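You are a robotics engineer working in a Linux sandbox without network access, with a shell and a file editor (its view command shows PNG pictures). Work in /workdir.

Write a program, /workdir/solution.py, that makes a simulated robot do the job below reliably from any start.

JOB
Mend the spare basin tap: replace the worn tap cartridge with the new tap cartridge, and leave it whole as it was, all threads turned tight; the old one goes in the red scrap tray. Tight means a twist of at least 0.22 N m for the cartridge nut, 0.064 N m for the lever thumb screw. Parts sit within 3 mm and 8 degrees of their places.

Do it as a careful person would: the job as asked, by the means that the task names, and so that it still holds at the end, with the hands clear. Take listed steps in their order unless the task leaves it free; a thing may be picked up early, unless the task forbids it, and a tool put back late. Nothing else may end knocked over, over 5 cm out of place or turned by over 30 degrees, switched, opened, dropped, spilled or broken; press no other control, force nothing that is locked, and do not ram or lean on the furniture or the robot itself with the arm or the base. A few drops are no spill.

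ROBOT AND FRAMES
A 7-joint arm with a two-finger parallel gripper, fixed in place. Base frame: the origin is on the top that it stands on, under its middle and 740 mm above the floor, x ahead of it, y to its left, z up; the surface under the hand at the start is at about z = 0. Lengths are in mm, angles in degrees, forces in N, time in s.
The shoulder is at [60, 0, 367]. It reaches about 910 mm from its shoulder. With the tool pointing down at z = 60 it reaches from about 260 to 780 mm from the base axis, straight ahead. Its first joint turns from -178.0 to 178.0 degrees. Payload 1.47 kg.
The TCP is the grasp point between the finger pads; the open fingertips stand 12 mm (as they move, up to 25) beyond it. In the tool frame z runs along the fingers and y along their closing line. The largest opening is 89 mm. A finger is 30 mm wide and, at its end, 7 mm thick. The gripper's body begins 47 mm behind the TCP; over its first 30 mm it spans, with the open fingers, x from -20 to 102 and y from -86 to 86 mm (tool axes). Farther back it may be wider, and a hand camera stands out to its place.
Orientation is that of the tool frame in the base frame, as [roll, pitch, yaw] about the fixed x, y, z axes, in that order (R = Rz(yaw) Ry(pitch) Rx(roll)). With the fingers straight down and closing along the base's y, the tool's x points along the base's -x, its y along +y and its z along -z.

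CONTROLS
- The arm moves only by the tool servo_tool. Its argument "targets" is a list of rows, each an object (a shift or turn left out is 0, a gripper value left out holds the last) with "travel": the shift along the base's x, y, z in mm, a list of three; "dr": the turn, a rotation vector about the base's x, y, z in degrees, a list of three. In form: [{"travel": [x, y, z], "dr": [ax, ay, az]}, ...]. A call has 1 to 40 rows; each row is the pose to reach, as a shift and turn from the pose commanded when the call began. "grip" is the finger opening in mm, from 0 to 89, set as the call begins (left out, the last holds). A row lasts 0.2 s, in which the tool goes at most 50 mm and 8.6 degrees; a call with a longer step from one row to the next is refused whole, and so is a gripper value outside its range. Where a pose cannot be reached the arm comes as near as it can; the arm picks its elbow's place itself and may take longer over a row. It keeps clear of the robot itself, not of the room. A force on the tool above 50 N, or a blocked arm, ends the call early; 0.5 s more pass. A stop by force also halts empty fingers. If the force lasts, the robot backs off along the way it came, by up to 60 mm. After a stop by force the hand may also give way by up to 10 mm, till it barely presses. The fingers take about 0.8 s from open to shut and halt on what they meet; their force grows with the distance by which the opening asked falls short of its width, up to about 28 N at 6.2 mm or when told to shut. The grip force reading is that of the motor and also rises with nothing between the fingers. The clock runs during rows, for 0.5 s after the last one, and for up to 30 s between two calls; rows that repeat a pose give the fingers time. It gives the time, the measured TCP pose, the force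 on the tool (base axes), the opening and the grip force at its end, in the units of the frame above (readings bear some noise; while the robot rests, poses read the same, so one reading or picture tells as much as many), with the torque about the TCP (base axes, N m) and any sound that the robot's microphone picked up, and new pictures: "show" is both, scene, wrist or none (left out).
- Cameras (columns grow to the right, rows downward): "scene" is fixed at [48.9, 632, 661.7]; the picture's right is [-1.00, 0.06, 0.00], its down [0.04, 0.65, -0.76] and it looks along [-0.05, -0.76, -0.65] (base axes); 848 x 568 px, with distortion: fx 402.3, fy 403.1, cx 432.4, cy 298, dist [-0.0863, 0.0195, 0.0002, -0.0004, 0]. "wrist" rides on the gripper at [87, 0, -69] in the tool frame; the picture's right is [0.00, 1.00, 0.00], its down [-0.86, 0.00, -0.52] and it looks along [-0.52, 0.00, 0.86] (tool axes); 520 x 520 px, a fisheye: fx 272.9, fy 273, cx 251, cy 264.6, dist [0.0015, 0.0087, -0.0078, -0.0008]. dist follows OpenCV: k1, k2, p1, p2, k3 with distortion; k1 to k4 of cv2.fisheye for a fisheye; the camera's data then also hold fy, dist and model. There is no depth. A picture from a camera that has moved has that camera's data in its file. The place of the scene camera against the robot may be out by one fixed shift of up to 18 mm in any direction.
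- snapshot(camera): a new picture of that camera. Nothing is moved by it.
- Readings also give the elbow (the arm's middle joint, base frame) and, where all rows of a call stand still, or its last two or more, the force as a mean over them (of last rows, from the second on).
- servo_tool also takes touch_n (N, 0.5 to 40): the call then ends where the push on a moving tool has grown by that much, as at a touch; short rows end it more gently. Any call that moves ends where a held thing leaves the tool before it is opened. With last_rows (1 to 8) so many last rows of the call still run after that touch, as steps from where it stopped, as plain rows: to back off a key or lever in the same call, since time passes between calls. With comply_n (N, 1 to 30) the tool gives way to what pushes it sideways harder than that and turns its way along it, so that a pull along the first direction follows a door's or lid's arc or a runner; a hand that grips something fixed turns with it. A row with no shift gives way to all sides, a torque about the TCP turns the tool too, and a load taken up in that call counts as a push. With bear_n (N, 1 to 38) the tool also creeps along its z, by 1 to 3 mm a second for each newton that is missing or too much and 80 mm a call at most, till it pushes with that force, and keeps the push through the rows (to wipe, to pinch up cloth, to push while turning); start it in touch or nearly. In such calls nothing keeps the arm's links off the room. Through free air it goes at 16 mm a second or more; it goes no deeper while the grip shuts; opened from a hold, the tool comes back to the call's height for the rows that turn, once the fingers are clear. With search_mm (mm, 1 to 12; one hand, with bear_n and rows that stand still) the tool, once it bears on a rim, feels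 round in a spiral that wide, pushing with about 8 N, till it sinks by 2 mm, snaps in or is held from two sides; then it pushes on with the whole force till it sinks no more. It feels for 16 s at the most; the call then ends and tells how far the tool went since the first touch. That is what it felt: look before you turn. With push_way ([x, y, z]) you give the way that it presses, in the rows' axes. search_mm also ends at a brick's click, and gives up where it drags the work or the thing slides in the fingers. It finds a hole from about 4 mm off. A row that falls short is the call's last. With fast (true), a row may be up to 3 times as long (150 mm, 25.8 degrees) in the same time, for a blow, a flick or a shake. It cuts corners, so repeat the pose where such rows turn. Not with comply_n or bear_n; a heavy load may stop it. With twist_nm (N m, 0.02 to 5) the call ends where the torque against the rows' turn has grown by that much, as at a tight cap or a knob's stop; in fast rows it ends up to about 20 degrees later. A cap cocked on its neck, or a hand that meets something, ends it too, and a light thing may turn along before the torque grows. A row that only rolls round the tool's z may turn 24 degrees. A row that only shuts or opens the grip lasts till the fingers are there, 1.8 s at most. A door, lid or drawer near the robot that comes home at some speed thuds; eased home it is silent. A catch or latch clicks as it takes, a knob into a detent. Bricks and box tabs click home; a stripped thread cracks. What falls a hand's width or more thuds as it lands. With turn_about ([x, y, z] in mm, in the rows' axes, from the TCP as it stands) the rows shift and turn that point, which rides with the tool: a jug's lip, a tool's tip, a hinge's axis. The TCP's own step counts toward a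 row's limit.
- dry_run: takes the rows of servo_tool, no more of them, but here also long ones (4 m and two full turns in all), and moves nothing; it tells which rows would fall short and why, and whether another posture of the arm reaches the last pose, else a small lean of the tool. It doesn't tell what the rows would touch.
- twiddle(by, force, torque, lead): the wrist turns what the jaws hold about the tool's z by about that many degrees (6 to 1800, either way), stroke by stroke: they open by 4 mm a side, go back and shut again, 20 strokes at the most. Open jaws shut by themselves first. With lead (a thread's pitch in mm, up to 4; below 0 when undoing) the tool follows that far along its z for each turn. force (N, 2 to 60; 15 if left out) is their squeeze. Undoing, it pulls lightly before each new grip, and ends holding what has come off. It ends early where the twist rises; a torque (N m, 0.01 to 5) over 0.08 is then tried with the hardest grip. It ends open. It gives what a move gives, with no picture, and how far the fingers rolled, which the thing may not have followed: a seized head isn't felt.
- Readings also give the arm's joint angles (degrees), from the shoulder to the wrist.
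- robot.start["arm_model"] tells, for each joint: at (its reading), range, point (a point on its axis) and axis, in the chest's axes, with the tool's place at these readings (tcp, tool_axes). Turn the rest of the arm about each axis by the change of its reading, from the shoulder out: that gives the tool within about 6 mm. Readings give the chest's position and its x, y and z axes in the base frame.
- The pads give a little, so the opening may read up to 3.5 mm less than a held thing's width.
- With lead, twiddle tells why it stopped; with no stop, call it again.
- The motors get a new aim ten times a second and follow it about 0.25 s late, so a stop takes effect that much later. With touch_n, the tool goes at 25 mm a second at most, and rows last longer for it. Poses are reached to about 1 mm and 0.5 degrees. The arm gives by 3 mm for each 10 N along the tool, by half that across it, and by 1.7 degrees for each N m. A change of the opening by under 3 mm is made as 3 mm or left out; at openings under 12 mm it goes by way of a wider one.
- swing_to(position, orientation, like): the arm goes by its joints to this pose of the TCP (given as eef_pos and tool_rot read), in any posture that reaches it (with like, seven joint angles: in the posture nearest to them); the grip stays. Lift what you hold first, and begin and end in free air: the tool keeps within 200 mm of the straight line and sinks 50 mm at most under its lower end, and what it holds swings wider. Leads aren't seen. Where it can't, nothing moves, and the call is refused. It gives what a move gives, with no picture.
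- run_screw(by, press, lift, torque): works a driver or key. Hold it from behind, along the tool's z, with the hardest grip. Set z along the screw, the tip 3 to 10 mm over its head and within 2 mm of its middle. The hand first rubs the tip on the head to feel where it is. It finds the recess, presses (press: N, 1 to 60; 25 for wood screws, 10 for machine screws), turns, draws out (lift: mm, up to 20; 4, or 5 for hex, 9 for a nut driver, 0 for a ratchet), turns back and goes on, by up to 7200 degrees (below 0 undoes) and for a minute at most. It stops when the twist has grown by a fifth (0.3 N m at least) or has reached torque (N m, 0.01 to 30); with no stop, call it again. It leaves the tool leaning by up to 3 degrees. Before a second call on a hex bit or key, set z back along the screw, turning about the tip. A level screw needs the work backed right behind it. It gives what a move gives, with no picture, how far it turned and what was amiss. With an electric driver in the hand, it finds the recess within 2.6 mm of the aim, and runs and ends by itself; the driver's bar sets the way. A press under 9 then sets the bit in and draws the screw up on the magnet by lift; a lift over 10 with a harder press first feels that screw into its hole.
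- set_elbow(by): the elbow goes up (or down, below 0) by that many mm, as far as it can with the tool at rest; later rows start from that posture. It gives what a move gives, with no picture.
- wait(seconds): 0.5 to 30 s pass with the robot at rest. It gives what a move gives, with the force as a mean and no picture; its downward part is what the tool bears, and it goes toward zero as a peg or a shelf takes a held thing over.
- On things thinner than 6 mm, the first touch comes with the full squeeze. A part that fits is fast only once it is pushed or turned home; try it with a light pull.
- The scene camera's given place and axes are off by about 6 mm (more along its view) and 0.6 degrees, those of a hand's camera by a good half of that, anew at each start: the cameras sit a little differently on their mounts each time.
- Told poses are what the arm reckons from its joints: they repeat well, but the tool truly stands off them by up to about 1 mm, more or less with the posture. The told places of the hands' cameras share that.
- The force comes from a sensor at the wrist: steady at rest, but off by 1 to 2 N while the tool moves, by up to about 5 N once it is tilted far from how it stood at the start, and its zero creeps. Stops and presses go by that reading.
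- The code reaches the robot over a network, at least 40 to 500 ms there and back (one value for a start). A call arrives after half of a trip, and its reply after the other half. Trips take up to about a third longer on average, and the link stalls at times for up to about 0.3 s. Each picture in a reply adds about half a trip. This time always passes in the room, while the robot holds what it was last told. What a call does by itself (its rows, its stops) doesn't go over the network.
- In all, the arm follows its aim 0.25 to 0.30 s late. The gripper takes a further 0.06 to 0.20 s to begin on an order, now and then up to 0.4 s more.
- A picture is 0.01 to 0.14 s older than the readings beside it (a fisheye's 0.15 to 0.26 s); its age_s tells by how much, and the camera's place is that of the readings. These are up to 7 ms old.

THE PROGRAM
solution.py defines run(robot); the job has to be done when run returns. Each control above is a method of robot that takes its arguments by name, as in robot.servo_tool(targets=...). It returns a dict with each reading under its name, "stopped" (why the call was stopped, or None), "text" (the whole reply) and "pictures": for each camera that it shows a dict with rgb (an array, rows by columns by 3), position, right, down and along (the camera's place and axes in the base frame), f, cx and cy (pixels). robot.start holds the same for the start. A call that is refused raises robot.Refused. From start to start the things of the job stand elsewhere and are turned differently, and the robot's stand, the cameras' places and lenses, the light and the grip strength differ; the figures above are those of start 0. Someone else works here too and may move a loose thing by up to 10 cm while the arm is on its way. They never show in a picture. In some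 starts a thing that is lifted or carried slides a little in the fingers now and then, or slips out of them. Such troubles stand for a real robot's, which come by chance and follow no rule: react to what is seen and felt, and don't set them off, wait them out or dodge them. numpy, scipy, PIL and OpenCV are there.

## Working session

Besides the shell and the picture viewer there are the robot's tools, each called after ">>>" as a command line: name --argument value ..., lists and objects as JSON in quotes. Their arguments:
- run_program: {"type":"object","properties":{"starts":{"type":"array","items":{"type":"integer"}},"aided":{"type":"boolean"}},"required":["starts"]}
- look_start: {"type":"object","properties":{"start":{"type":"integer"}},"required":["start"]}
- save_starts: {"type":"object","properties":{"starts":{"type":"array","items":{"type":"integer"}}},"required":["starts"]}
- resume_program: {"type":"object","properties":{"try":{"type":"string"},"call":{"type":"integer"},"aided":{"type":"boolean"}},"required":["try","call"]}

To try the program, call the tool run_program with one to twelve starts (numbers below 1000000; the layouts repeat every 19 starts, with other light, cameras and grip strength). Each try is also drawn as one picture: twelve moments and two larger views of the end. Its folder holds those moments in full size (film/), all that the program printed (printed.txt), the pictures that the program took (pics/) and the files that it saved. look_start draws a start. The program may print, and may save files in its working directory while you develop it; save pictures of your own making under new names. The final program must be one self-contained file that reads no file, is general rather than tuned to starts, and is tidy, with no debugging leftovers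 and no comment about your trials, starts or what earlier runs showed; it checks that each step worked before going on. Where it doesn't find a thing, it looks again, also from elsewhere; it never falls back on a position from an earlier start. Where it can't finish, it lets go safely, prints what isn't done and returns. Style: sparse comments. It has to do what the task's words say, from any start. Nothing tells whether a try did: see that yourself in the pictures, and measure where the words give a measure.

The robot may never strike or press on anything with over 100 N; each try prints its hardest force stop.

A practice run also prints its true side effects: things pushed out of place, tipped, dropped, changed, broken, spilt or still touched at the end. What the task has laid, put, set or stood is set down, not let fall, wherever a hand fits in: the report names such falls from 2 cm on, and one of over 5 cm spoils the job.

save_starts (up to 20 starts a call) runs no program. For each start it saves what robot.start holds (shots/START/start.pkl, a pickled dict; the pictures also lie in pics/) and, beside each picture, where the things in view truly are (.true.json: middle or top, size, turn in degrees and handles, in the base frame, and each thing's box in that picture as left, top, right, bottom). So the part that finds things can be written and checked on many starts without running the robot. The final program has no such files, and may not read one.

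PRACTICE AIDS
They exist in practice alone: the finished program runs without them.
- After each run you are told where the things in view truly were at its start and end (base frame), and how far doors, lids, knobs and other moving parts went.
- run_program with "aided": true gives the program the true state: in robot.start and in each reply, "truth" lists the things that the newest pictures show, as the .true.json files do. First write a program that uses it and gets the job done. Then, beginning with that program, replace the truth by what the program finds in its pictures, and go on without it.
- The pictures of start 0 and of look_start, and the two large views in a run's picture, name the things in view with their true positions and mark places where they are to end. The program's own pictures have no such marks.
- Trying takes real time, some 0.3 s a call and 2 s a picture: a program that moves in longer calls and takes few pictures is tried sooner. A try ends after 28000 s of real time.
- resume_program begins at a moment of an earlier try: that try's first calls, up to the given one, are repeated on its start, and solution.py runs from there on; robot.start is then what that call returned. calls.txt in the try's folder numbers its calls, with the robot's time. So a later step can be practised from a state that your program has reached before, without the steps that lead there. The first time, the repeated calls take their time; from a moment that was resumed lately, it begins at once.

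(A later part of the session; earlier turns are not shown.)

```bash
cd /workdir; cat dev/job.py; cat dev/dbg.py
```

```text
# width: between the pads; seat: height of the foot when fitted; hold: TCP over the foot; pitch: of its thread
Part = namedtuple('Part', 'name width seat height hold pitch outline')
SCREW = Part('thumb screw', 22, 162, 20, 33, 1.0, ring(10.7, 20))
LEVER = Part('lever', 42, 147, 21, 27, 0, np.vstack(
    [ring(21, 21), ring(3.5, 21, 10), ring(2.6, 21, 8, y=15), ring(2.6, 21, 8, y=-15),
     line((26, 8, 18.5), (80, 8, 28.5), 10, (0, 1, 0)), line((26, -8, 18.5), (80, -8, 28.5), 10, (0, 1, 0)),
     line((84, -6, 29), (84, 6, 29), 4, (1, 0, 0))]))
DOME = Part('dome', 48, 107, 39, 33, 0, np.vstack([ring(21, 39), ring(9, 39, 24)]))
NUT = Part('cartridge nut', 41, 112, 25, 29, 1.5, np.vstack([ring(20.5, 25), ring(9, 25, 24)]))
WORN = Part('worn cartridge', 10, 95, 65, 69, 0, None)
NEW = Part('new cartridge', 10, 95, 65, 69, 0, None)

PECKS = [(0, 0), (1.5, 0), (-1.5, 0), (3, 0), (-3, 0), (.8, 1.4), (-.8, -1.4), (.8, -1.4), (-.8, 1.4), (4.5, 0), (-4.5, 0), (2.3, 1.4), (-2.3, -1.4), (2.3, -1.4), (-2.3, 1.4)]
CARRY = 220.
FINGERTIP = 25.2
AXIS_BEHIND_MIDDLE = 25.


class Job:
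    def __init__(self, robot):
        self.robot, self.hand = robot, Hand(robot)
        self.mount = np.zeros(6)
        self.offset, self.dz = np.zeros(3), 0.
        self.parked, self.errors = {}, []
        self.tray = self.cartridge = None

    # Looking

    def look(self, camera='wrist'):
        pic = self.robot.snapshot(camera=camera)['pictures'][camera]
        return View(pic, self.mount if camera == 'wrist' else np.zeros(6))

    def mat(self, view):
        _, log, ok = view.plan(self.board, self.board_front - 90, (400, 140), 8)
        return np.median(log[ok], 0)

    def travel(self, place, yaw=None, z=CARRY, **args):
        hand = self.hand
        if hand.p[2] < z - 1:
            hand.move(at(hand.p, z), hold=0)
        yaw = hand.heading(self.facing if yaw is None else yaw, place)
        if not hand.move(at(place, z), yaw, step=48, **args):
            raise Trouble('stopped on the way: ' + hand.stopped)

    def locate_board(self):
        hand = self.hand
        score, middle, yaw = max((find_board(View(p)) for p in self.robot.start['pictures'].values()),
                                 key=lambda found: found[0])
        for sector in (0, 45, 90, 0, -45, -90):
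            if score > 0.45:
                front = yaw + 90 if way(yaw + 90) @ middle > 0 else yaw - 90
                self.travel(middle, front + 270, z=380)
                view = self.look()
                score, self.board, yaw = find_board(view)
                if score > 0.45:
                    self.board[2] = BOARD_Z
                    self.board_front = front + wrap(yaw + 90 - front, 180)
                    return view
            self.travel(520 * way(sector), sector - 180, z=420)
            score, middle, yaw = find_board(self.look())
        raise Trouble('the board with the tap is not in sight')

    def locate_tap(self):
        """Looks at the tap from all sides, which also gives the camera's true mount."""
        hand = self.hand
        views = [self.locate_board()]
        middle, front = find_plate(views[0], self.board, self.board_front)
        for side, z in ((0, 240), (270, 240), (180, 330), (90, 240), (180, CARRY)):
            hand.move(at(middle - AXIS_BEHIND_MIDDLE * way(front), z), hand.heading(front + side, middle))
            views.append(self.look())
        self.plate, front, share, self.mount = fit_plate(views, middle, front)
        if share < 0.3:
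            raise Trouble("the tap's plate is not clearly seen")

        def likeness(front):
            axis = at(self.plate - AXIS_BEHIND_MIDDLE * way(front), 0)
            return np.mean([fit_outline(v, part.outline, at(axis, part.seat), front, 4)[2]
                            for v in views for part in (SCREW, LEVER)])

        self.front = max((front, front + 180), key=likeness)
        self.facing = self.front + 180
        self.axis = self.plate - AXIS_BEHIND_MIDDLE * way(self.front)
        for view in views:
            self.note_loose_things(view)

    def note_loose_things(self, view):
        mat = self.mat(view)
        points, log, ok = view.plan(at(self.board, 30), self.board_front - 90, (440, 175), 2)
        ok &= np.linalg.norm(points - at(self.axis, 30), axis=-1) > 50
        ok &= cover(view, drum(27, 20, 182) + self.axis, view.project(points).reshape(-1, 2)).reshape(ok.shape) < .5
        for patch, area in blobs((redness(log, mat) > 0.5) & ok, points, 2)[:1]:
            if area > 7500:
                (x, y), size, angle = cv2.minAreaRect(patch[:, :2].astype(np.float32))
                self.tray = (np.array([x, y, 0.]), angle if size[0] > size[1] else angle + 90)
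        for patch, area in blobs((blueness(log, mat) > 0.5) & ok, points, 2)[:1]:
            if area > 250:
                self.cartridge = at(patch.mean(0), BOARD_Z)

    def over_tap(self, yaw=None, **args):
        """Goes over the tap and sees where it stands now."""
        for attempt in range(4):
            self.travel(self.axis, yaw, z=CARRY + 40 * max(attempt - 1, 0), **args)
            view = self.look()
            plate, front, share, _ = fit_plate([view], self.plate, self.front, self.mount)
            if share < 0.4:
                plate, front = find_plate(view, self.board, self.front)
                plate, front, share, _ = fit_plate([view], plate, front, self.mount)
            if share < 0.4:
                continue
            axis = plate - AXIS_BEHIND_MIDDLE * way(front) + self.offset
            moved = np.linalg.norm(axis - self.axis)
            self.plate, self.front, self.facing, self.axis = plate, front, front + 180, axis
            if moved < 5:
                return view
        raise Trouble('the tap is not where it can be seen')

    # Feeling

    def grip(self, opening):
        self.hand.move(grip=opening, hold=0)

    def clasp(self, part):
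        self.grip(0)
        return abs(self.hand.opening - part.width) < 3.5

    def release(self, part):
        self.grip(part.width + 18)

    def touch(self, z, force=2.5, step=3.):
        """Goes straight down toward z and tells whether it met something."""
        return not self.hand.move(at(self.hand.p, z), step=step, touch_n=force, hold=0)

    def feel_top(self, part, force=2.5):
        """How far the top of a part on the tap lies over its place."""
        hand, z = self.hand, part.seat + part.height + FINGERTIP + self.dz
        if part.width == 10:
            z -= 27
        hand.move(at(self.axis, max(z + 12, hand.p[2])), hold=0)
        hand.move(at(self.axis, z + 12), hand.heading(self.facing, self.axis), grip=14 if part is SCREW else 20, hold=3)
        met = self.touch(z - 5, force, 2)
        over = hand.pos[2] - z
        hand.move(at(self.axis, z + 12), hold=0)
        return over if met else -np.inf

    def centre_on_tap(self):
        """Finds the tap's height and axis by feel, at the thumb screw."""
        hand = self.hand
        self.over_tap(grip=14)
        over = self.feel_top(SCREW)
        if abs(over) > 3.5:
            raise Trouble('the thumb screw is not where it was seen')
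        self.dz = over
        axis, z = self.axis.copy(), SCREW.seat + SCREW.hold + self.dz
        hand.move(grip=40, hold=3)
        for yaw in (self.facing - 90, self.facing):
            for _ in range(3):
                hand.move(at(axis, z), hand.heading(yaw, axis), step=8, spin=20, fast=True)
                if not self.clasp(SCREW):
                    raise Trouble('the thumb screw is not between the fingers')
                shift = (hand.pos - axis) @ way(yaw + 90)
                axis += shift * way(yaw + 90)
                self.release(SCREW)
                if abs(shift) < 0.8:
                    break
        self.offset, self.axis = axis - self.axis, axis

    # The board

    def footprint(self, part, place, yaw):
        """Discs (x, y, radius) that a part and the open fingers cover; yaw is the hand's."""
        reach = part.width / 2 + 12
        discs = [(place, max(part.width / 2, 13))] + [(place + s * reach * way(yaw + 90), 17) for s in (1, -1)]
        if part is LEVER:
            discs += [(place - r * way(yaw), 12) for r in (35, 55, 75)]
        return np.array([(p[0], p[1], r) for p, r in discs])

    def obstacles(self, but=None):
        discs = [self.footprint(part, *where) for part, where in self.parked.values() if part is not but]
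        if self.cartridge is not None and but is not NEW:
            discs.append([(*self.cartridge[:2], 32)])
        if self.tray is not None and but is not NEW:
            middle, yaw = self.tray
            discs.append([(*(middle + a * way(yaw) + b * way(yaw + 90))[:2], 28) for a in (-35, 0, 35) for b in (-25, 25)])
        return np.vstack(discs + [[(0, 0, 0)]])

    def room(self, part, place, yaw, obstacles):
        """The least gap that the fingers and the hand keep from other things."""
        own = self.footprint(part, place, yaw)
        gaps = np.linalg.norm(own[:, None, :2] - obstacles[:, :2], axis=-1) - own[:, 2:] - obstacles[:, 2]
        tap = turn(-yaw).apply([at(self.axis + r * way(self.front) - place, 0) for r in (0, 50, 105)])
        body = np.hypot(np.maximum(np.abs(tap[:, 0] + 33) - 77, 0), np.maximum(np.abs(tap[:, 1]) - 86, 0)) - (26, 15, 15)
        corners = place + turn(yaw).apply([(x, y, 0) for x in (-110, 30) for y in (-86, 86)])
        back = ((corners - self.board) @ way(self.board_front)).min() + BOARD_HALF[1] + 30
        return min(gaps.min(), body.min(), back)

    def free_place(self, part):
        yaw, obstacles = self.facing, self.obstacles(part)
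        best = (-np.inf, None)
        for a in np.arange(-380, 381, 10):
            for b in np.arange(-120, 60 if part is LEVER else 121, 10):
                place = self.board + a * way(self.board_front - 90) + b * way(self.board_front)
                distance, reach = np.linalg.norm(place - self.axis), np.linalg.norm(place)
                if distance > 125 and 340 < reach < 745:
                    room = self.room(part, place, yaw, obstacles)
                    value = 8 * min(room, 15) + 2 * min(room, 25) - 0.3 * distance - 0.5 * max(reach - 700, 0)
                    if room > 4 and value > best[0]:
                        best = (value, place)
        if best[1] is None:
            raise Trouble('no free place on the board for the ' + part.name)
        return best[1]

    def sight(self, part, place, yaw, reach=8.):
        """A standing part's place and the hand's yaw for it, or None; the hand is over it."""
        found, front, score = fit_outline(self.look(), part.outline, place, yaw + 180, reach, 8 * (part is LEVER))
        return (found, front - 180) if score > 0.4 else None

    def put_down(self, part, floor):
        """Lowers the held part till it stands, and lets go."""
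        hand, z = self.hand, floor + part.hold + self.dz
        if not hand.move(at(hand.p, z + 25), hold=0) or not self.touch(z - 6, 2, 2.5):
            raise Trouble('the %s was not set down' % part.name)
        place = at(hand.pos, floor)
        self.release(part)
        hand.move(at(hand.p, z + 55), step=20)
        return place

    def park(self, part):
        place = self.free_place(part)
        self.travel(place)
        place = self.put_down(part, BOARD_Z)
        self.parked[part.name] = (part, (place, self.hand.yaw))
        seen = self.sight(part, place, self.hand.yaw)
        if seen:
            self.errors.append(turn(-self.hand.yaw).apply(seen[0] - place))

    def true_place(self, seen, yaw):
        return seen - turn(yaw).apply(np.median(self.errors or [np.zeros(3)], 0))

    def take(self, part, place, yaw):
        hand, z = self.hand, BOARD_Z + part.hold + self.dz
        hand.move(at(place, hand.p[2]), hand.heading(yaw, place), hold=0)
        hand.move(at(place, z + 35), hold=0)
        if self.touch(z, 4, 5) or not self.clasp(part):
            self.release(part)
            return False
        hand.move(at(place, z + 20), step=10, hold=0)
        return True

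    def fetch(self, part):
        place, yaw = self.parked[part.name][1]
        self.travel(place, yaw, grip=part.width + 18, hold=0)
        self.hand.move(at(place, BOARD_Z + part.hold + self.dz + 55))
        seen = self.sight(part, place, yaw)
        if not seen or not self.take(part, self.true_place(seen[0], yaw), seen[1]):
            raise Trouble('the %s was not picked up' % part.name)
        del self.parked[part.name]

    def fetch_cartridge(self):
        """Takes the new cartridge by its stem; gives the hand's yaw against the rib."""
        hand = self.hand

        def comfort(yaw):
            return (min(self.room(NEW, place, yaw, np.zeros((1, 3))), 25) - 0.05 * abs(wrap(yaw - self.facing))
                    - max(abs(wrap(yaw + 180 - bearing(place))) - 140, 0))

        self.note_loose_things(self.look())
        place = self.cartridge
        first = max(np.arange(0, 360, 15), key=lambda y: min(comfort(y), comfort(y + 90)))
        views = []
        for yaw in (first, first + 90):
            if not views:
                self.travel(place, yaw, grip=30, hold=0)
            hand.move(at(place, 140), hand.heading(yaw, place))
            views.append(self.look())
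        place, rib, match = fit_cartridge(views, [self.mat(v) for v in views], place)
        if match < 0.75:
            raise Trouble('the new cartridge is not clearly seen')
        yaw = max(rib + np.arange(4) * 90, key=comfort)
        hand.move(at(place, 130), hand.heading(yaw, place))
        view = self.look()
        place = fit_cartridge([view], [self.mat(view)], place)[0]
        if not self.take(NEW, self.true_place(place, yaw), yaw):
            raise Trouble('the new cartridge was not picked up')
        self.cartridge = None
        return yaw - rib

    def scrap(self):
        self.travel(self.tray[0])
        self.note_loose_things(self.look())
        self.travel(self.tray[0], hold=0)
        self.put_down(WORN, BOARD_Z + 4)

    # The tap

    def hold_on_tap(self, part):
        self.note_loose_things(self.over_tap(grip=part.width + 18))
        z = part.seat + part.hold + self.dz
        self.hand.move(at(self.axis, z + 30), hand_yaw(self), hold=0)
        if self.touch(z, 4, 5):
            raise Trouble('the hand met something at the ' + part.name)

    def pull_off(self, part):
        self.hold_on_tap(part)
        if not self.clasp(part):
            raise Trouble('the %s is not between the fingers' % part.name)
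        if not self.hand.move(self.hand.p + 14 * UP, step=2, touch_n=14, hold=0):
            raise Trouble('the %s does not come off' % part.name)
        self.hand.move(at(self.hand.p, 200), step=8, hold=0)

    def unscrew(self, part):
        hand = self.hand
        self.hold_on_tap(part)
        z, middle = hand.p[2], bearing(self.axis) - 180
        for _ in range(9):
            hand.move(at(self.axis, z), middle - 140, spin=24, fast=True, hold=0)
            if not self.clasp(part):
                break
            z += part.pitch * 280 / 360
            hand.move(at(self.axis, z), middle + 140, spin=24, fast=True, hold=0)
            if hand.move(at(self.axis, z + 7), step=2, touch_n=3, hold=0) and abs(hand.opening - part.width) < 3.5:
                hand.move(at(self.axis, 205), step=8, hold=0)
                return
            hand.move(at(self.axis, z), grip=part.width + 14, hold=0)
            z = min(z, part.seat + part.hold + self.dz + 4 * part.pitch)
        raise Trouble('the %s does not come off its thread' % part.name)

    def lower_on(self, part, yaw, rest):
        """Lowers the held part over the tap till it rests no more than `rest` over its seat."""
        hand = self.hand
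        self.over_tap(self.facing + yaw)
        yaw, z = hand.heading(self.facing + yaw, self.axis), part.seat + part.hold + self.dz
        clear = {NEW.name: 119, SCREW.name: 168}.get(part.name, 160) + part.hold + self.dz + 6
        for dx, dy in PECKS:
            place = self.axis + dx * way(yaw) + dy * way(yaw + 90)
            hand.move(at(place, clear), yaw)
            self.touch(z - 4, 3, 3)
            print('PECK', part.name, dx, dy, hand.pos[2] - z)
            if hand.pos[2] - z < rest:
                return True
            clear = hand.pos[2] + 5
            hand.move(at(hand.p, clear), hold=0)
        return False

    def screw_on(self, part, torque):
        hand = self.hand
        for _ in range(8):
            hand.do('twiddle', by=720, force=20, lead=part.pitch, torque=torque)
            hand.sync()
            if hand.stopped:
                break
        print('SCREWED', part.name, hand.pos[2] - part.seat - part.hold - self.dz)
        self.explore_torque(part, torque)

    def explore_torque(self, part, torque):
        hand = self.hand
        hand.move(at(self.axis, hand.p[2]))
        if not self.clasp(part): raise Trouble('lost')
        m0 = hand.last['moment'][2]
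        for i in range(8):
            hand.move(yaw=hand.yaw - 1.0)
            if abs(hand.last['moment'][2] - m0) > torque * 1.15:
                break
        self.release(part)

    def mend(self):
        hand = self.hand
        self.locate_tap()
        self.centre_on_tap()
        self.unscrew(SCREW); self.park(SCREW)
        self.pull_off(LEVER); self.park(LEVER)
        self.pull_off(DOME); self.park(DOME)
        self.unscrew(NUT); self.park(NUT)
        self.pull_off(WORN); self.scrap()
        self.travel(self.tray[0])
        yaw = self.fetch_cartridge()
        if not self.lower_on(NEW, yaw - 180, 2): raise Trouble('new')
        self.release(NEW); print('TOP', self.feel_top(NEW, 8))
        self.fetch(NUT)
        if not self.lower_on(NUT, 0, 9): raise Trouble('nut')
        self.screw_on(NUT, 0.3); print('TOP', self.feel_top(NUT))
        self.fetch(DOME)
        if not self.lower_on(DOME, 0, 3): raise Trouble('dome')
        self.release(DOME); print('TOP', self.feel_top(DOME, 6))
        self.fetch(LEVER)
        if not self.lower_on(LEVER, 0, 9): raise Trouble('lever')
        for i in range(12):
            hand.move(hand.p - 1.5 * UP)
            if hand.force[2] > 22: break
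        hand.move(hand.pos)
        self.release(LEVER); print('TOP', self.feel_top(LEVER, 6))
        self.fetch(SCREW)
        if not self.lower_on(SCREW, 0, 5): raise Trouble('screw')
        self.screw_on(SCREW, 0.09); print('TOP', self.feel_top(SCREW))
        self.over_tap(grip=60)


def hand_yaw(job):
    return job.hand.heading(job.facing, job.axis)


def run(robot):
    job = Job(robot)
    try:
        job.mend()
    except Trouble as trouble:
        print('Not done:', trouble)


import pickle, sys, traceback
np.set_printoptions(precision=2, suppress=True)
_n = [0]
import builtins
def print(*a):
    with open('log.txt', 'a') as f: builtins.print(*a, file=f)
    if a and str(a[0]).startswith(('Not done', 'Done')): builtins.print(*a)
def _short(r):
    return [l for l in r['text'].split('\n') if not l.startswith(('chest','elbow','joint','t:','eef','tool_rot','wrist_f','moment','opening','grasp_f','stopped','mean force','stops so far'))]
def _who():
    f = sys._getframe(2); names = []
    while f and len(names) < 3:
        if f.f_code.co_name not in ('move', 'do', '_do', 'run', 'mend', '_run', 'wrapped', '<module>') and f.f_code.co_filename == _who.__code__.co_filename: names.append(f.f_code.co_name)
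        f = f.f_back
    return '<'.join(names)
def _do(self, name, **args):
    r = self.last = getattr(self.robot, name)(**args); _n[0] += 1
    extra = {k: v for k, v in args.items() if k != 'targets'}
    print(f"#{_n[0]} {_who()} {name if name != 'servo_tool' else ''}{extra or ''} t{r['t']} p{r['eef_pos']} r{r['tool_rot']} F{r['wrist_force']} M{r['moment']} op{r['opening']}/{r['grasp_force']} j7 {r['joint angles'][6]} {(r['stopped'] or '').replace('the force on the tool changed by as much as was asked','touch').split('; the commanded')[0][:110]} {_short(r) or ''}")
    return r
Hand.do = _do
def _look(self, camera='wrist'):
    r = self.robot.snapshot(camera=camera); _n[0] += 1
    T = {t['name']: t for t in r.get('truth', [])}
    print(f'#{_n[0]} look {_who()}', '; '.join(f"{k.replace('tap ','').replace('cartridge','c').replace('lever thumb ','')} {[round(c,1) for c in t['centre']]} y{t['yaw']:.0f} t{t['tilt']}".replace('.0','').replace(', ',',') for k, t in T.items() if 'centre' in t and not any(w in k for w in ('board', 'leaflet', 'shirt'))))
    pickle.dump(dict(pic=r['pictures'][camera], p=self.hand.pos, rot=self.hand.last['tool_rot'], truth=T, opening=self.hand.opening, mount=self.mount, who=_who(),
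                     state={k: getattr(self, k, None) for k in ('board', 'board_front', 'axis', 'front', 'dz')}), open(f'v{_n[0]:03d}.pkl', 'wb'))
    return View(r['pictures'][camera], self.mount if camera == 'wrist' else np.zeros(6))
Job.look = _look
def _trace(name, show=lambda r: r):
    fn = globals()[name]
    def wrapped(*a, **k):
        r = fn(*a, **k); print('   =', name, show(r)); return r
    globals()[name] = wrapped
def _trace_m(name, show):
    fn = getattr(Job, name)
    def wrapped(self, *a, **k):
        r = fn(self, *a, **k); print('   ==', name, show(self, r)); return r
    setattr(Job, name, wrapped)
_trace('find_board'); _trace('find_plate'); _trace('fit_plate', lambda r: r[:3]); _trace('fit_cartridge')
_trace_m('locate_tap', lambda s, r: (s.axis, s.front, s.mount[:3], np.degrees(s.mount[3:]), s.tray, s.cartridge))
_trace_m('centre_on_tap', lambda s, r: (s.axis, s.offset, s.dz))
_trace_m('sight', lambda s, r: (r, s.errors))
_trace_m('over_tap', lambda s, r: (s.axis, s.front))
_trace_m('feel_top', lambda s, r: r)

def _checkpoint(name):
    fn = getattr(Job, name)
    def wrapped(self, *a, **k):
        st = {k: v for k, v in self.__dict__.items() if k not in ('robot', 'hand')}
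        st['parked'] = {k: v[1] for k, v in self.parked.items()}
        pickle.dump((st, self.hand.p, self.hand.yaw), open(f'state{_n[0]:03d}.pkl', 'wb'))
        print('CHECKPOINT', name, _n[0], [getattr(x, 'name', x) for x in a])
        return fn(self, *a, **k)
    setattr(Job, name, wrapped)
for _name in ('fetch', 'fetch_cartridge', 'lower_on', 'screw_on'): _checkpoint(_name)
```

```bash
cd /workdir; cat dev/x1.py dev/x2.py; head -c 9000 runs/014_start27/log.txt
```

```text
def press(self, part, variant, forces):
    hand = self.hand
    z = part.seat + part.height + FINGERTIP + self.dz
    hand.move(at(self.axis, z + 12), hold=0)
    hand.move(grip=20, hold=3)
    self.touch(z - 5, 2, 2)
    for f in forces:
        args = dict(bear_n=f)
        if variant % 2: args['comply_n'] = 1.5
        hand.do('servo_tool', targets=[{}] * 6, **args)
        hand.sync()
        print('PRESS', part.name, f, hand.pos[2] - z, hand.force)
    hand.move(at(self.axis, z + 12), hold=0)
    print('TOP', part.name, self.feel_top(part))

def experiment(self):
    hand = self.hand
    variant = int(abs(self.robot.start['pictures']['scene']['position'][0]) * 10) % 4
    print('VARIANT', variant)
    self.locate_tap()
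    self.centre_on_tap()
    self.unscrew(SCREW); self.park(SCREW)
    print('TOP0 lever', self.feel_top(LEVER) if self.over_tap() else 0)
    self.pull_off(LEVER); self.park(LEVER)
    print('TOP0 dome', self.feel_top(DOME) if self.over_tap() else 0)
    self.pull_off(DOME)
    for part, rest in ((DOME, 3), (LEVER, 3)):
        if part is LEVER: self.fetch(LEVER)
        if not self.lower_on(part, 0, rest): raise Trouble('lower')
        if variant >= 2:
            for f in (6, 10, 14):
                hand.do('servo_tool', targets=[{}] * 5, bear_n=f, **({'comply_n': 1.5} if variant % 2 else {})); hand.sync()
                print('HELD', part.name, f, hand.pos[2] - part.seat - part.hold - self.dz, hand.force)
        self.release(part)
        print('TOP', part.name, self.feel_top(part))
        press(self, part, variant, (8, 14, 20, 26, 32))
    self.fetch(SCREW)
    if not self.lower_on(SCREW, 0, 5): raise Trouble('screw')
    for i in range(12):
        hand.do('twiddle', by=120, force=20, lead=1.0, torque=0.09); hand.sync()
        stop = hand.stopped
        self.look()
        if stop: break
    self.explore_torque(SCREW, 0.09)
    print('TOP', self.feel_top(SCREW))
    self.over_tap(grip=60)
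Job.mend = experiment

NAMES = {SCREW.name: 'lever thumb screw', LEVER.name: 'tap lever', DOME.name: 'tap dome', NUT.name: 'cartridge nut', WORN.name: 'worn tap cartridge', NEW.name: 'new tap cartridge'}
SEEN = {}
def tlook(self):
    self.look()
    T = pickle.load(open(f'v{_n[0]:03d}.pkl', 'rb'))['truth']
    SEEN.update(T)
    return T
def reachable(p, r=690):
    n = np.hypot(p[0], p[1])
    return at(p, 0) * np.clip(n, 330, r) / n
def survey(self, part):
    SEEN.pop(NAMES[part.name], None)
    for a in (0, -240, 240):
        self.travel(reachable(self.board + a * way(self.board_front - 90), 660), z=300, grip=60)
        tlook(self)
    return SEEN.get(NAMES[part.name])
def close_views(self, t):
    c = np.array(t['centre'])
    if c[2] < -20: return
    p = reachable(c, 720)
    back = (p - self.board) @ way(self.board_front)
    z = 230 if np.linalg.norm(p - self.axis) < 230 else 160
    if back < -150: z = 320
    self.travel(p, z=max(z, 230))
    for yaw in sorted(self.hand.heading(self.facing + k * 90, p) for k in range(4)):
        self.hand.move(at(p, z), yaw, spin=20, fast=True, hold=3)
        tlook(self)
def experiment(self):
    hand = self.hand
    rng = np.random.default_rng(int(abs(self.robot.start['pictures']['scene']['position'][0]) * 1000))
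    self.locate_tap()
    self.centre_on_tap()
    def board_drop(part):
        for _ in range(200):
            p = self.board + rng.uniform(-280, 260) * way(self.board_front - 90) + rng.uniform(-90, 60) * way(self.board_front)
            if 360 < np.linalg.norm(p) < 700 and np.linalg.norm(p - self.axis) > 110: break
        self.travel(p)
        z = 220 if np.linalg.norm(p - self.axis) < 170 else rng.uniform(140, 220)
        lean = Rot.from_rotvec(np.r_[rng.normal(0, 3, 2), 0], degrees=True)
        hand.move(at(p, z), lean=lean)
        hand.move(grip=part.width + 8, lean=lean, hold=6)
        print('DROP board', part.name, p, z)
    for part in (SCREW, LEVER, DOME, NUT, WORN, NEW):
        if part is NEW:
            self.travel(self.tray[0])
            try: self.fetch_cartridge()
            except Trouble: break
            board_drop(part)
        else:
            (self.unscrew if part.pitch else self.pull_off)(part)
            if rng.random() < 0.6:
                z = part.seat + part.hold + rng.uniform(20, 55)
                hand.move(at(self.axis + np.r_[rng.normal(0, 1, 2), 0], z))
                hand.move(grip=part.width + 8, hold=6)
                print('DROP tap', part.name, z - part.seat - part.hold)
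                self.travel(self.axis, z=250, grip=60)
                t = tlook(self).get(NAMES[part.name])
                if t and t['centre'][2] > 115 and np.linalg.norm(at(t['centre'], 0) - self.axis) < (45 if part is LEVER else 15):
                    print('ONTAP', t)
                    close_views(self, t)
                    over = max(t['centre'][2] - {SCREW.name: 172, LEVER.name: 162, DOME.name: 127, NUT.name: 124.5, WORN.name: 127.5}[part.name], 0)
                    self.travel(self.axis, grip=part.width + 18, z=240)
                    self.touch(part.seat + part.hold + over, 4, 5)
                    if not self.clasp(part): print('NOGRIP', hand.opening)
                    hand.move(at(self.axis, 220), step=5, touch_n=10)
                    board_drop(part)
            else:
                board_drop(part)
        t = survey(self, part)
        print('LIES', part.name, t)
        if t: close_views(self, t)
    self.travel(self.axis, z=300)
    pickle.dump((self.__dict__ | dict(robot=None, hand=None, parked={}), SEEN), open('final.pkl', 'wb'))
Job.mend = experiment
   = find_board (np.float32(0.5627521), array([517.89, 483.42,  16.  ]), np.float64(172.0))
   = find_board (np.float32(0.7451143), array([508., 504.,  16.]), np.float64(0.0))
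#1 travel<locate_board<locate_tap  t3.2 p[506.8, 502.5, 379.1] r[179.7, 0.1, -179.8] F[0.1, 0.1, 0.0] M[-0.01, 0.02, 0.0] op88.8/0.0 j7 -133.0  
#2 look locate_board<locate_tap<experiment new c [275,565,45] y3 t0; dome [520,485,127] y180 t0; lever [520,518,162] y180 t0; screw [520,485,172] y180 t0; spare basin tap [520,523,66] y180 t0
   = find_board (np.float32(0.7111192), array([502., 504.,  16.]), np.float64(0.0))
   = find_plate (array([517., 513.,   0.]), np.float64(90.0))
#3 locate_tap<experiment  t4.7 p[506.9, 502.3, 379.1] r[179.7, 0.1, -179.9] F[0.6, -0.3, 0.1] M[0.05, 0.09, 0.0] op88.8/0.1 j7 -133.0  ['out of reach, approached as far as the arm can: row 1 (row 1: the arm is stretched; short by 4.0 mm and 8.0 degrees)']
#4 locate_tap<experiment  t8.3 p[510.3, 496.3, 321.5] r[179.8, 0.3, 68.9] F[-0.1, 0.0, -0.2] M[0.01, -0.02, 0.0] op88.8/0.0 j7 -26.4  
#5 look locate_tap<experiment new c [275,565,45] y3 t0; dome [520,485,127] y180 t0; lever [520,518,162] y180 t0; screw [520,485,172] y180 t0; spare basin tap [520,523,66] y180 t0; red scrap tray [200,450,23] y180 t0
#6 locate_tap<experiment  t13.4 p[510.3, 496.4, 320.8] r[179.6, 0.3, -132.3] F[0.3, 0.0, -0.2] M[0.01, 0.06, -0.01] op88.8/0.1 j7 -175.6  
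#7 locate_tap<experiment  t14.7 p[511.4, 496.0, 322.3] r[179.7, 0.4, -114.7] F[-0.5, 0.2, -0.2] M[-0.02, -0.05, 0.0] op88.8/0.0 j7 -175.3  ['out of reach, approached as far as the arm can: row 3 (row 3: joint 7 at its end (1 is at the shoulder); short by 0.0 mm and 6.0 degrees)']
#8 look locate_tap<experiment new c [275,565,45] y3 t0; dome [520,485,127] y180 t0; lever [520,518,162] y180 t0; screw [520,485,172] y180 t0; spare basin tap [520,523,66] y180 t0; red scrap tray [200,450,23] y180 t0
#9 locate_tap<experiment  t18.7 p[509.3, 494.5, 392.1] r[179.4, 0.8, 174.1] F[0.1, -0.2, 0.1] M[0.04, 0.02, 0.0] op88.8/0.0 j7 -114.7  ['out of reach, approached as far as the arm can: row 10 (row 10: joint 3, 5 at its end (1 is at the shoulder); short by 5.0 mm and 4.0 degrees)']
#10 look locate_tap<experiment new c [275,565,45] y3 t0; dome [520,485,127] y180 t0; lever [520,518,162] y180 t0; screw [520,485,172] y180 t0; spare basin tap [520,523,66] y180 t0
#11 locate_tap<experiment  t22.1 p[509.2, 494.4, 302.1] r[179.2, 1.3, 84.2] F[0.3, -0.3, 0.2] M[0.05, 0.04, 0.0] op88.8/0.1 j7 -12.3  
#12 look locate_tap<experiment new c [275,565,45] y3 t0; dome [520,485,127] y180 t0; lever [520,518,162] y180 t0; screw [520,485,172] y180 t0; spare basin tap [520,523,66] y180 t0; red scrap tray [200,450,23] y180 t0
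#13 locate_tap<experiment  t25.6 p[508.4, 494.4, 282.1] r[179.3, 1.1, 174.2] F[0.2, 0.0, 0.2] M[0.01, 0.03, 0.01] op88.8/0.0 j7 -99.4  
#14 look locate_tap<experiment new c [275,565,45] y3 t0; dome [520,485,127] y180 t0; lever [520,518,162] y180 t0; screw [520,485,172] y180 t0; spare basin tap [520,523,66] y180 t0; red scrap tray [200,450,23] y180 t0
   = fit_plate (array([518.69, 510.89,   0.  ]), np.float64(90.4078195020225), np.float64(0.7256944444444444))
   == locate_tap (array([518.86, 485.89,   0.  ]), np.float64(90.4078195020225), array([0.39, 2.93, 3.15]), array([-0.03, -0.41,  0.08]), (array([200., 450.,   0.]), 180.0), array([272.45, 567.35,  12.  ]))
#15 travel<over_tap<centre_on_tap {'grip': 14} t27.6 p[510.7, 492.6, 281.7] r[179.3, 1.1, 174.6] F[0.1, -0.1, -0.1] M[0.01, 0.02, 0.0] op13.7/0.1 j7 -100.0  
#16 look over_tap<centre_on_tap<experiment new c [275,565,45] y3 t0; dome [520,485,127] y180 t0; lever [520,518,162] y180 t0; screw [520,485,172] y180 t0; spare basin tap [520,523,66] y180 t0; red scrap tray [200,450,23] y180 t0
   = fit_plate (array([518.97, 511.08,   0.  ]), np.float64(90.43861507672209), np.float64(0.5520833333333334))
   == over_tap (array([519.16, 486.08,   0.  ]), np.float64(90.43861507672209))
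#17 feel_top<centre_on_tap<experiment  t28.6 p[510.7, 492.6, 281.7] r[179.3, 1.1, 174.6] F[0.0, -0.2, -0.1] M[0.03, 0.0, 0.0] op13.7/0.1 j7 -100.0  
#18 feel_top<centre_on_tap<experiment {'grip': 14} t30.1 p[510.7, 492.6, 281.7] r[179.3, 1.1, 174.6] F[0.0, -0.2, 0.1] M[0.02, 0.0, 0.01] op13.7/0.1 j7 -100.0  
#19 touch<feel_top<centre_on_tap {'touch_n': 2.5} t32.5 p[511.0, 492.5, 263.5] r[179.4, 1.1, 174.5] F[0.3, -0.1, 0.3] M[0.02, 0.05, 0.0] op13.7/0.1 j7 -99.4  
#20 feel_top<centre_on_tap<experiment  t33.4 p[510.8, 493.0, 280.9] r[179.3, 1.1, 174.6] F[0.1, 0.5, 0.3] M[-0.06, 0.03, 0.0] op13.7/0.0 j7 -100.0  
   == feel_top -inf
Not done: the thumb screw is not where it was seen
```

View /workdir/start0/pics/000_scene.png

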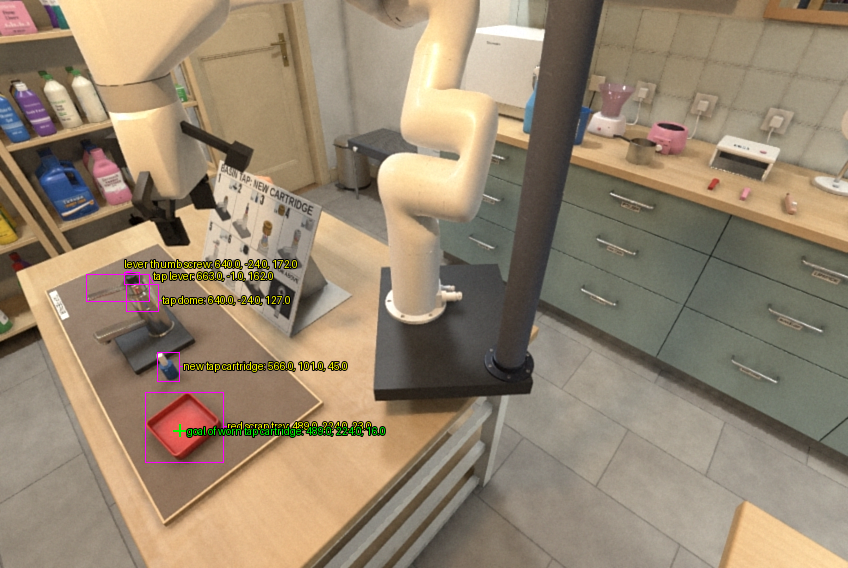

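```bash
cd /workdir; ls runs | tr '\n' ' '; echo; grep -h -o "the held thing left.*" runs/*/log.txt runs/*/printed.txt | cut -c1-300 | sort | uniq -c | head; grep -h -o "; the commanded.*" runs/*/printed.txt | cut -c1-200 | sed 's/[-0-9.]\+/N/g' | sort | uniq -c | head -5; grep -l "left the tool" runs/*/log.txt runs/*/printed.txt; for f in $(grep -l "left the tool" runs/*/log.txt runs/*/printed.txt); do echo $f; grep -B3 -A1 "left the tool" $f | cut -c1-260; done
```

```text
002_start4 003_start4 004_start4 005_start4 006_start4 007_start4 008_start4 009_start4 010_start4 011_start1 011_start13 011_start8 012_start0 012_start10 012_start11 012_start12 012_start14 012_start15 012_start2 012_start3 012_start5 012_start6 012_start7 012_start9 013_start0 013_start10 013_start2 013_start3 013_start5 013_start7 014_start19 014_start20 014_start21 014_start22 014_start23 014_start24 014_start26 014_start27 014_start28 014_start35 014_start36 014_start37 
      7 the held thing left the tool 
      2 the held thing left the tool ['heard: thud']
      6 the held thing left the tool; the commanded pose is now the measured one
      3 ; the commanded pose is now the measured one
     16 ; the commanded pose now lies on the row's line, as far along as the tool got
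runs/013_start0/log.txt
runs/013_start2/log.txt
runs/013_start3/log.txt
runs/013_start7/log.txt
runs/014_start22/log.txt
runs/014_start23/log.txt
runs/014_start35/log.txt
runs/012_start11/printed.txt
runs/012_start15/printed.txt
runs/014_start22/printed.txt
runs/014_start23/printed.txt
runs/014_start35/printed.txt
runs/013_start0/log.txt
PRESS lever 26 -0.4000000000000057 [-0.9   0.26 24.67]
#157 press<experiment {'bear_n': 32, 'comply_n': 1.5} t237.7 p[640.2, -25.8, 192.1] r[-179.8, -0.1, 44.8] F[-1.1, 0.9, 31.8] M[-0.01, 0.15, -0.03] op18.4/2.6 j7 -71.4  
PRESS lever 32 -0.700000000000017 [-1.39  0.55 30.96]
#158 press<experiment  t239.2 p[637.2, -22.6, 192.6] r[-179.9, 0.2, 44.9] F[-0.4, -0.2, 0.3] M[-0.02, -0.02, -0.03] op20.8/0.0 j7 -70.8 stopped in row 1: the held thing left the tool 
#159 feel_top<press<experiment  t240.0 p[639.6, -24.6, 204.5] r[-179.9, 0.3, 44.9] F[0.0, 0.4, 0.1] M[-0.07, -0.02, -0.01] op20.8/0.2 j7 -70.2  
runs/013_start2/log.txt
PRESS dome 26 0.10000000000002274 [-2.17 -0.75 24.44]
#129 press<experiment {'bear_n': 32, 'comply_n': 1.5} t243.0 p[570.4, 115.1, 171.0] r[-179.7, -0.3, 45.2] F[2.0, 0.5, 27.9] M[-0.14, 0.02, 0.05] op15.9/0.0 j7 -28.1  
PRESS dome 32 -0.19999999999998863 [-0.53 -0.19 29.95]
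#130 press<experiment  t245.1 p[564.9, 117.3, 171.6] r[-179.9, 0.4, 45.7] F[-1.2, 0.0, 1.4] M[0.01, -0.02, 0.02] op20.3/0.2 j7 -27.7 stopped in row 1: the held thing left the tool 
#131 feel_top<press<experiment  t246.4 p[570.7, 115.7, 183.2] r[-179.8, 0.0, 45.6] F[-0.3, 0.2, 0.0] M[-0.05, -0.04, 0.01] op20.3/0.1 j7 -28.5  
runs/013_start3/log.txt
PRESS dome 26 -0.09999999999999432 [-8.48 -2.92 25.24]
#130 press<experiment {'bear_n': 32} t220.1 p[643.1, 44.9, 170.8] r[179.9, 0.0, 44.8] F[-10.2, -3.7, 30.7] M[-0.06, 0.49, 0.09] op21.6/3.2 j7 -31.8  
PRESS dome 32 -0.19999999999998863 [-11.66  -3.51  31.45]
#131 press<experiment  t221.3 p[640.4, 47.1, 171.5] r[179.6, -0.1, 44.9] F[-0.9, -0.4, 1.7] M[-0.01, 0.02, 0.02] op19.6/0.5 j7 -31.6 stopped in row 1: the held thing left the tool 
#132 feel_top<press<experiment  t222.3 p[639.9, 45.6, 182.8] r[-179.8, 0.1, 44.8] F[0.0, 0.2, -0.2] M[-0.04, 0.02, 0.0] op19.6/0.0 j7 -32.3  
runs/013_start7/log.txt
PRESS lever 26 -0.5 [-1.46 -0.38 24.59]
#160 press<experiment {'bear_n': 32, 'comply_n': 1.5} t267.5 p[569.8, 46.5, 192.1] r[-179.3, -0.1, 44.8] F[0.5, -1.0, 31.4] M[-0.04, 0.12, 0.04] op20.4/2.9 j7 -61.0  
PRESS lever 32 -0.9000000000000057 [-1.35 -0.45 30.93]
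#161 press<experiment  t269.1 p[565.6, 49.0, 193.0] r[-180.0, 0.1, 44.9] F[0.0, -0.3, -0.3] M[0.03, 0.02, -0.01] op18.8/0.0 j7 -59.8 stopped in row 1: the held thing left the tool 
#162 feel_top<press<experiment  t270.2 p[569.3, 46.4, 204.8] r[-179.9, 0.3, 44.9] F[0.0, -0.2, 0.0] M[0.02, 0.02, -0.01] op18.8/0.1 j7 -59.1  
runs/014_start22/log.txt
NOGRIP 10.1
#111 experiment {'touch_n': 10} t186.9 p[640.7, 47.5, 173.8] r[-179.9, -0.1, 45.1] F[1.1, -0.9, -0.3] M[0.05, 0.09, 0.0] op10.1/25.1 j7 -55.4 stopped in row 3: touch 
#112 travel<board_drop<experiment  t188.2 p[632.8, 47.3, 182.1] r[-179.2, 0.8, 44.8] F[-1.8, -0.7, 2.3] M[0.02, 0.03, -0.01] op10.1/25.0 j7 -54.3 stopped in row 2: the force on the tool passed its limit at 50 N (the readings are from after the stop) 
#113 travel<board_drop<experiment  t189.6 p[693.5, -56.9, 219.6] r[-179.9, 0.0, 44.9] F[0.5, -0.6, 0.4] M[0.08, 0.07, 0.0] op0.0/20.3 j7 -62.5 stopped in row 4: the held thing left the tool 
Not done: stopped on the way: stopped in row 4: the held thing left the tool; the commanded pose is now the measured one
runs/014_start23/log.txt
#294 grip<clasp<take {'grip': 0} t464.3 p[467.7, 41.8, 80.4] r[179.9, 0.0, 111.4] F[0.0, -0.8, 0.3] M[0.13, -0.01, 0.0] op10.0/28.1 j7 -108.0  
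#295 take<fetch_cartridge<experiment  t465.4 p[467.3, 42.0, 100.7] r[179.9, 0.0, 111.4] F[0.1, -0.5, -0.3] M[0.09, 0.02, -0.02] op10.0/28.0 j7 -107.4  
#296 travel<board_drop<experiment  t466.7 p[467.5, 41.7, 220.0] r[179.9, 0.0, 111.5] F[0.2, -0.5, -0.5] M[0.1, 0.03, -0.01] op10.0/28.2 j7 -105.5  
#297 travel<board_drop<experiment  t467.5 p[457.9, 53.7, 220.2] r[179.8, 0.1, 104.6] F[0.0, -0.6, 0.2] M[0.11, -0.01, -0.01] op0.0/22.9 j7 -96.6 stopped in row 1: the held thing left the tool ['heard: thud']
Not done: stopped on the way: stopped in row 1: the held thing left the tool; the commanded pose is now the measured one
runs/014_start35/log.txt
#214 unscrew<experiment {'touch_n': 3} t338.7 p[605.5, 81.7, 153.4] r[180.0, -0.2, 147.6] F[0.3, -0.4, -0.8] M[0.05, 0.05, -0.01] op41.2/24.4 j7 -119.9  
#215 unscrew<experiment  t340.7 p[605.5, 81.7, 205.3] r[180.0, -0.2, 147.6] F[0.0, -0.1, -0.8] M[0.02, 0.01, -0.01] op41.2/23.8 j7 -122.7  
#216 travel<board_drop<experiment  t341.6 p[605.5, 82.0, 220.1] r[180.0, -0.1, 147.6] F[0.2, -0.2, -0.5] M[0.02, 0.01, -0.01] op41.2/24.3 j7 -123.4  
#217 travel<board_drop<experiment  t344.1 p[578.7, 157.2, 220.4] r[179.8, -0.4, 75.5] F[0.6, -0.3, 0.3] M[0.05, 0.09, 0.0] op0.0/1.9 j7 -48.4 stopped in row 10: the held thing left the tool ['heard: thud']
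Not done: stopped on the way: stopped in row 10: the held thing left the tool; the commanded pose is now the measured one
runs/012_start11/printed.txt
#134 unscrew {'fast': True} t215.7 p[676.2, 10.9, 145.0] r[-179.7, -0.9, 1.0] F[7.6, -1.5, 0.1] M[0.14, -0.26, -0.02] op41.2/23.9 j7 -11.1  
#135 unscrew {'fast': True} t217.6 p[673.4, 12.1, 145.5] r[-179.8, -0.1, 141.2] F[0.2, 0.1, 0.1] M[0.06, -0.03, 0.01] op41.2/23.0 j7 -136.7  
#136 unscrew {'touch_n': 3} t219.1 p[673.2, 11.7, 152.4] r[-179.9, -0.2, 141.2] F[-0.2, -0.4, -0.7] M[0.05, -0.03, 0.01] op40.8/23.5 j7 -136.7  
#137 unscrew  t220.9 p[672.9, 12.5, 199.4] r[180.0, -0.5, 141.2] F[-0.1, -0.4, 0.1] M[0.06, 0.0, 0.01] op6.0/2.7 j7 -137.2 stopped in row 7: the held thing left the tool 
#138 travel<park  t221.8 p[672.7, 12.3, 219.1] r[-179.9, -0.1, 141.2] F[-0.1, -0.1, 0.0] M[0.02, -0.01, 0.01] op0.0/19.8 j7 -137.0  
runs/012_start15/printed.txt
#77 grip<clasp<pull_off {'grip': 0} t125.5 p[533.5, 10.7, 173.5] r[179.9, 0.0, 44.8] F[-0.1, -0.1, 0.0] M[0.03, 0.0, -0.01] op42.0/28.0 j7 -42.1  
#78 pull_off {'touch_n': 14} t127.5 p[533.9, 11.2, 187.5] r[179.9, 0.0, 44.8] F[0.1, -0.3, -1.0] M[0.03, 0.01, -0.02] op42.0/28.0 j7 -42.2  ['heard: pop']
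#79 pull_off  t128.5 p[534.2, 11.2, 199.4] r[179.9, 0.0, 44.8] F[0.5, -0.1, -0.4] M[0.01, 0.06, -0.01] op42.4/0.1 j7 -42.4  
#80 travel<park  t129.1 p[534.3, 11.1, 205.0] r[179.8, 0.0, 44.7] F[0.0, -0.1, -0.3] M[0.01, 0.0, -0.01] op12.3/1.8 j7 -42.4 stopped in row 1: the held thing left the tool 
#81 travel<park  t130.7 p[670.6, -41.8, 219.6] r[179.9, 0.0, 44.8] F[0.2, 0.1, -0.1] M[-0.01, 0.02, -0.02] op0.0/22.6 j7 -47.6  
runs/014_start22/printed.txt
Not done: stopped on the way: stopped in row 4: the held thing left the tool; the commanded pose is now the measured one
runs/014_start23/printed.txt
Not done: stopped on the way: stopped in row 1: the held thing left the tool; the commanded pose is now the measured one
runs/014_start35/printed.txt
Not done: stopped on the way: stopped in row 10: the held thing left the tool; the commanded pose is now the measured one
```

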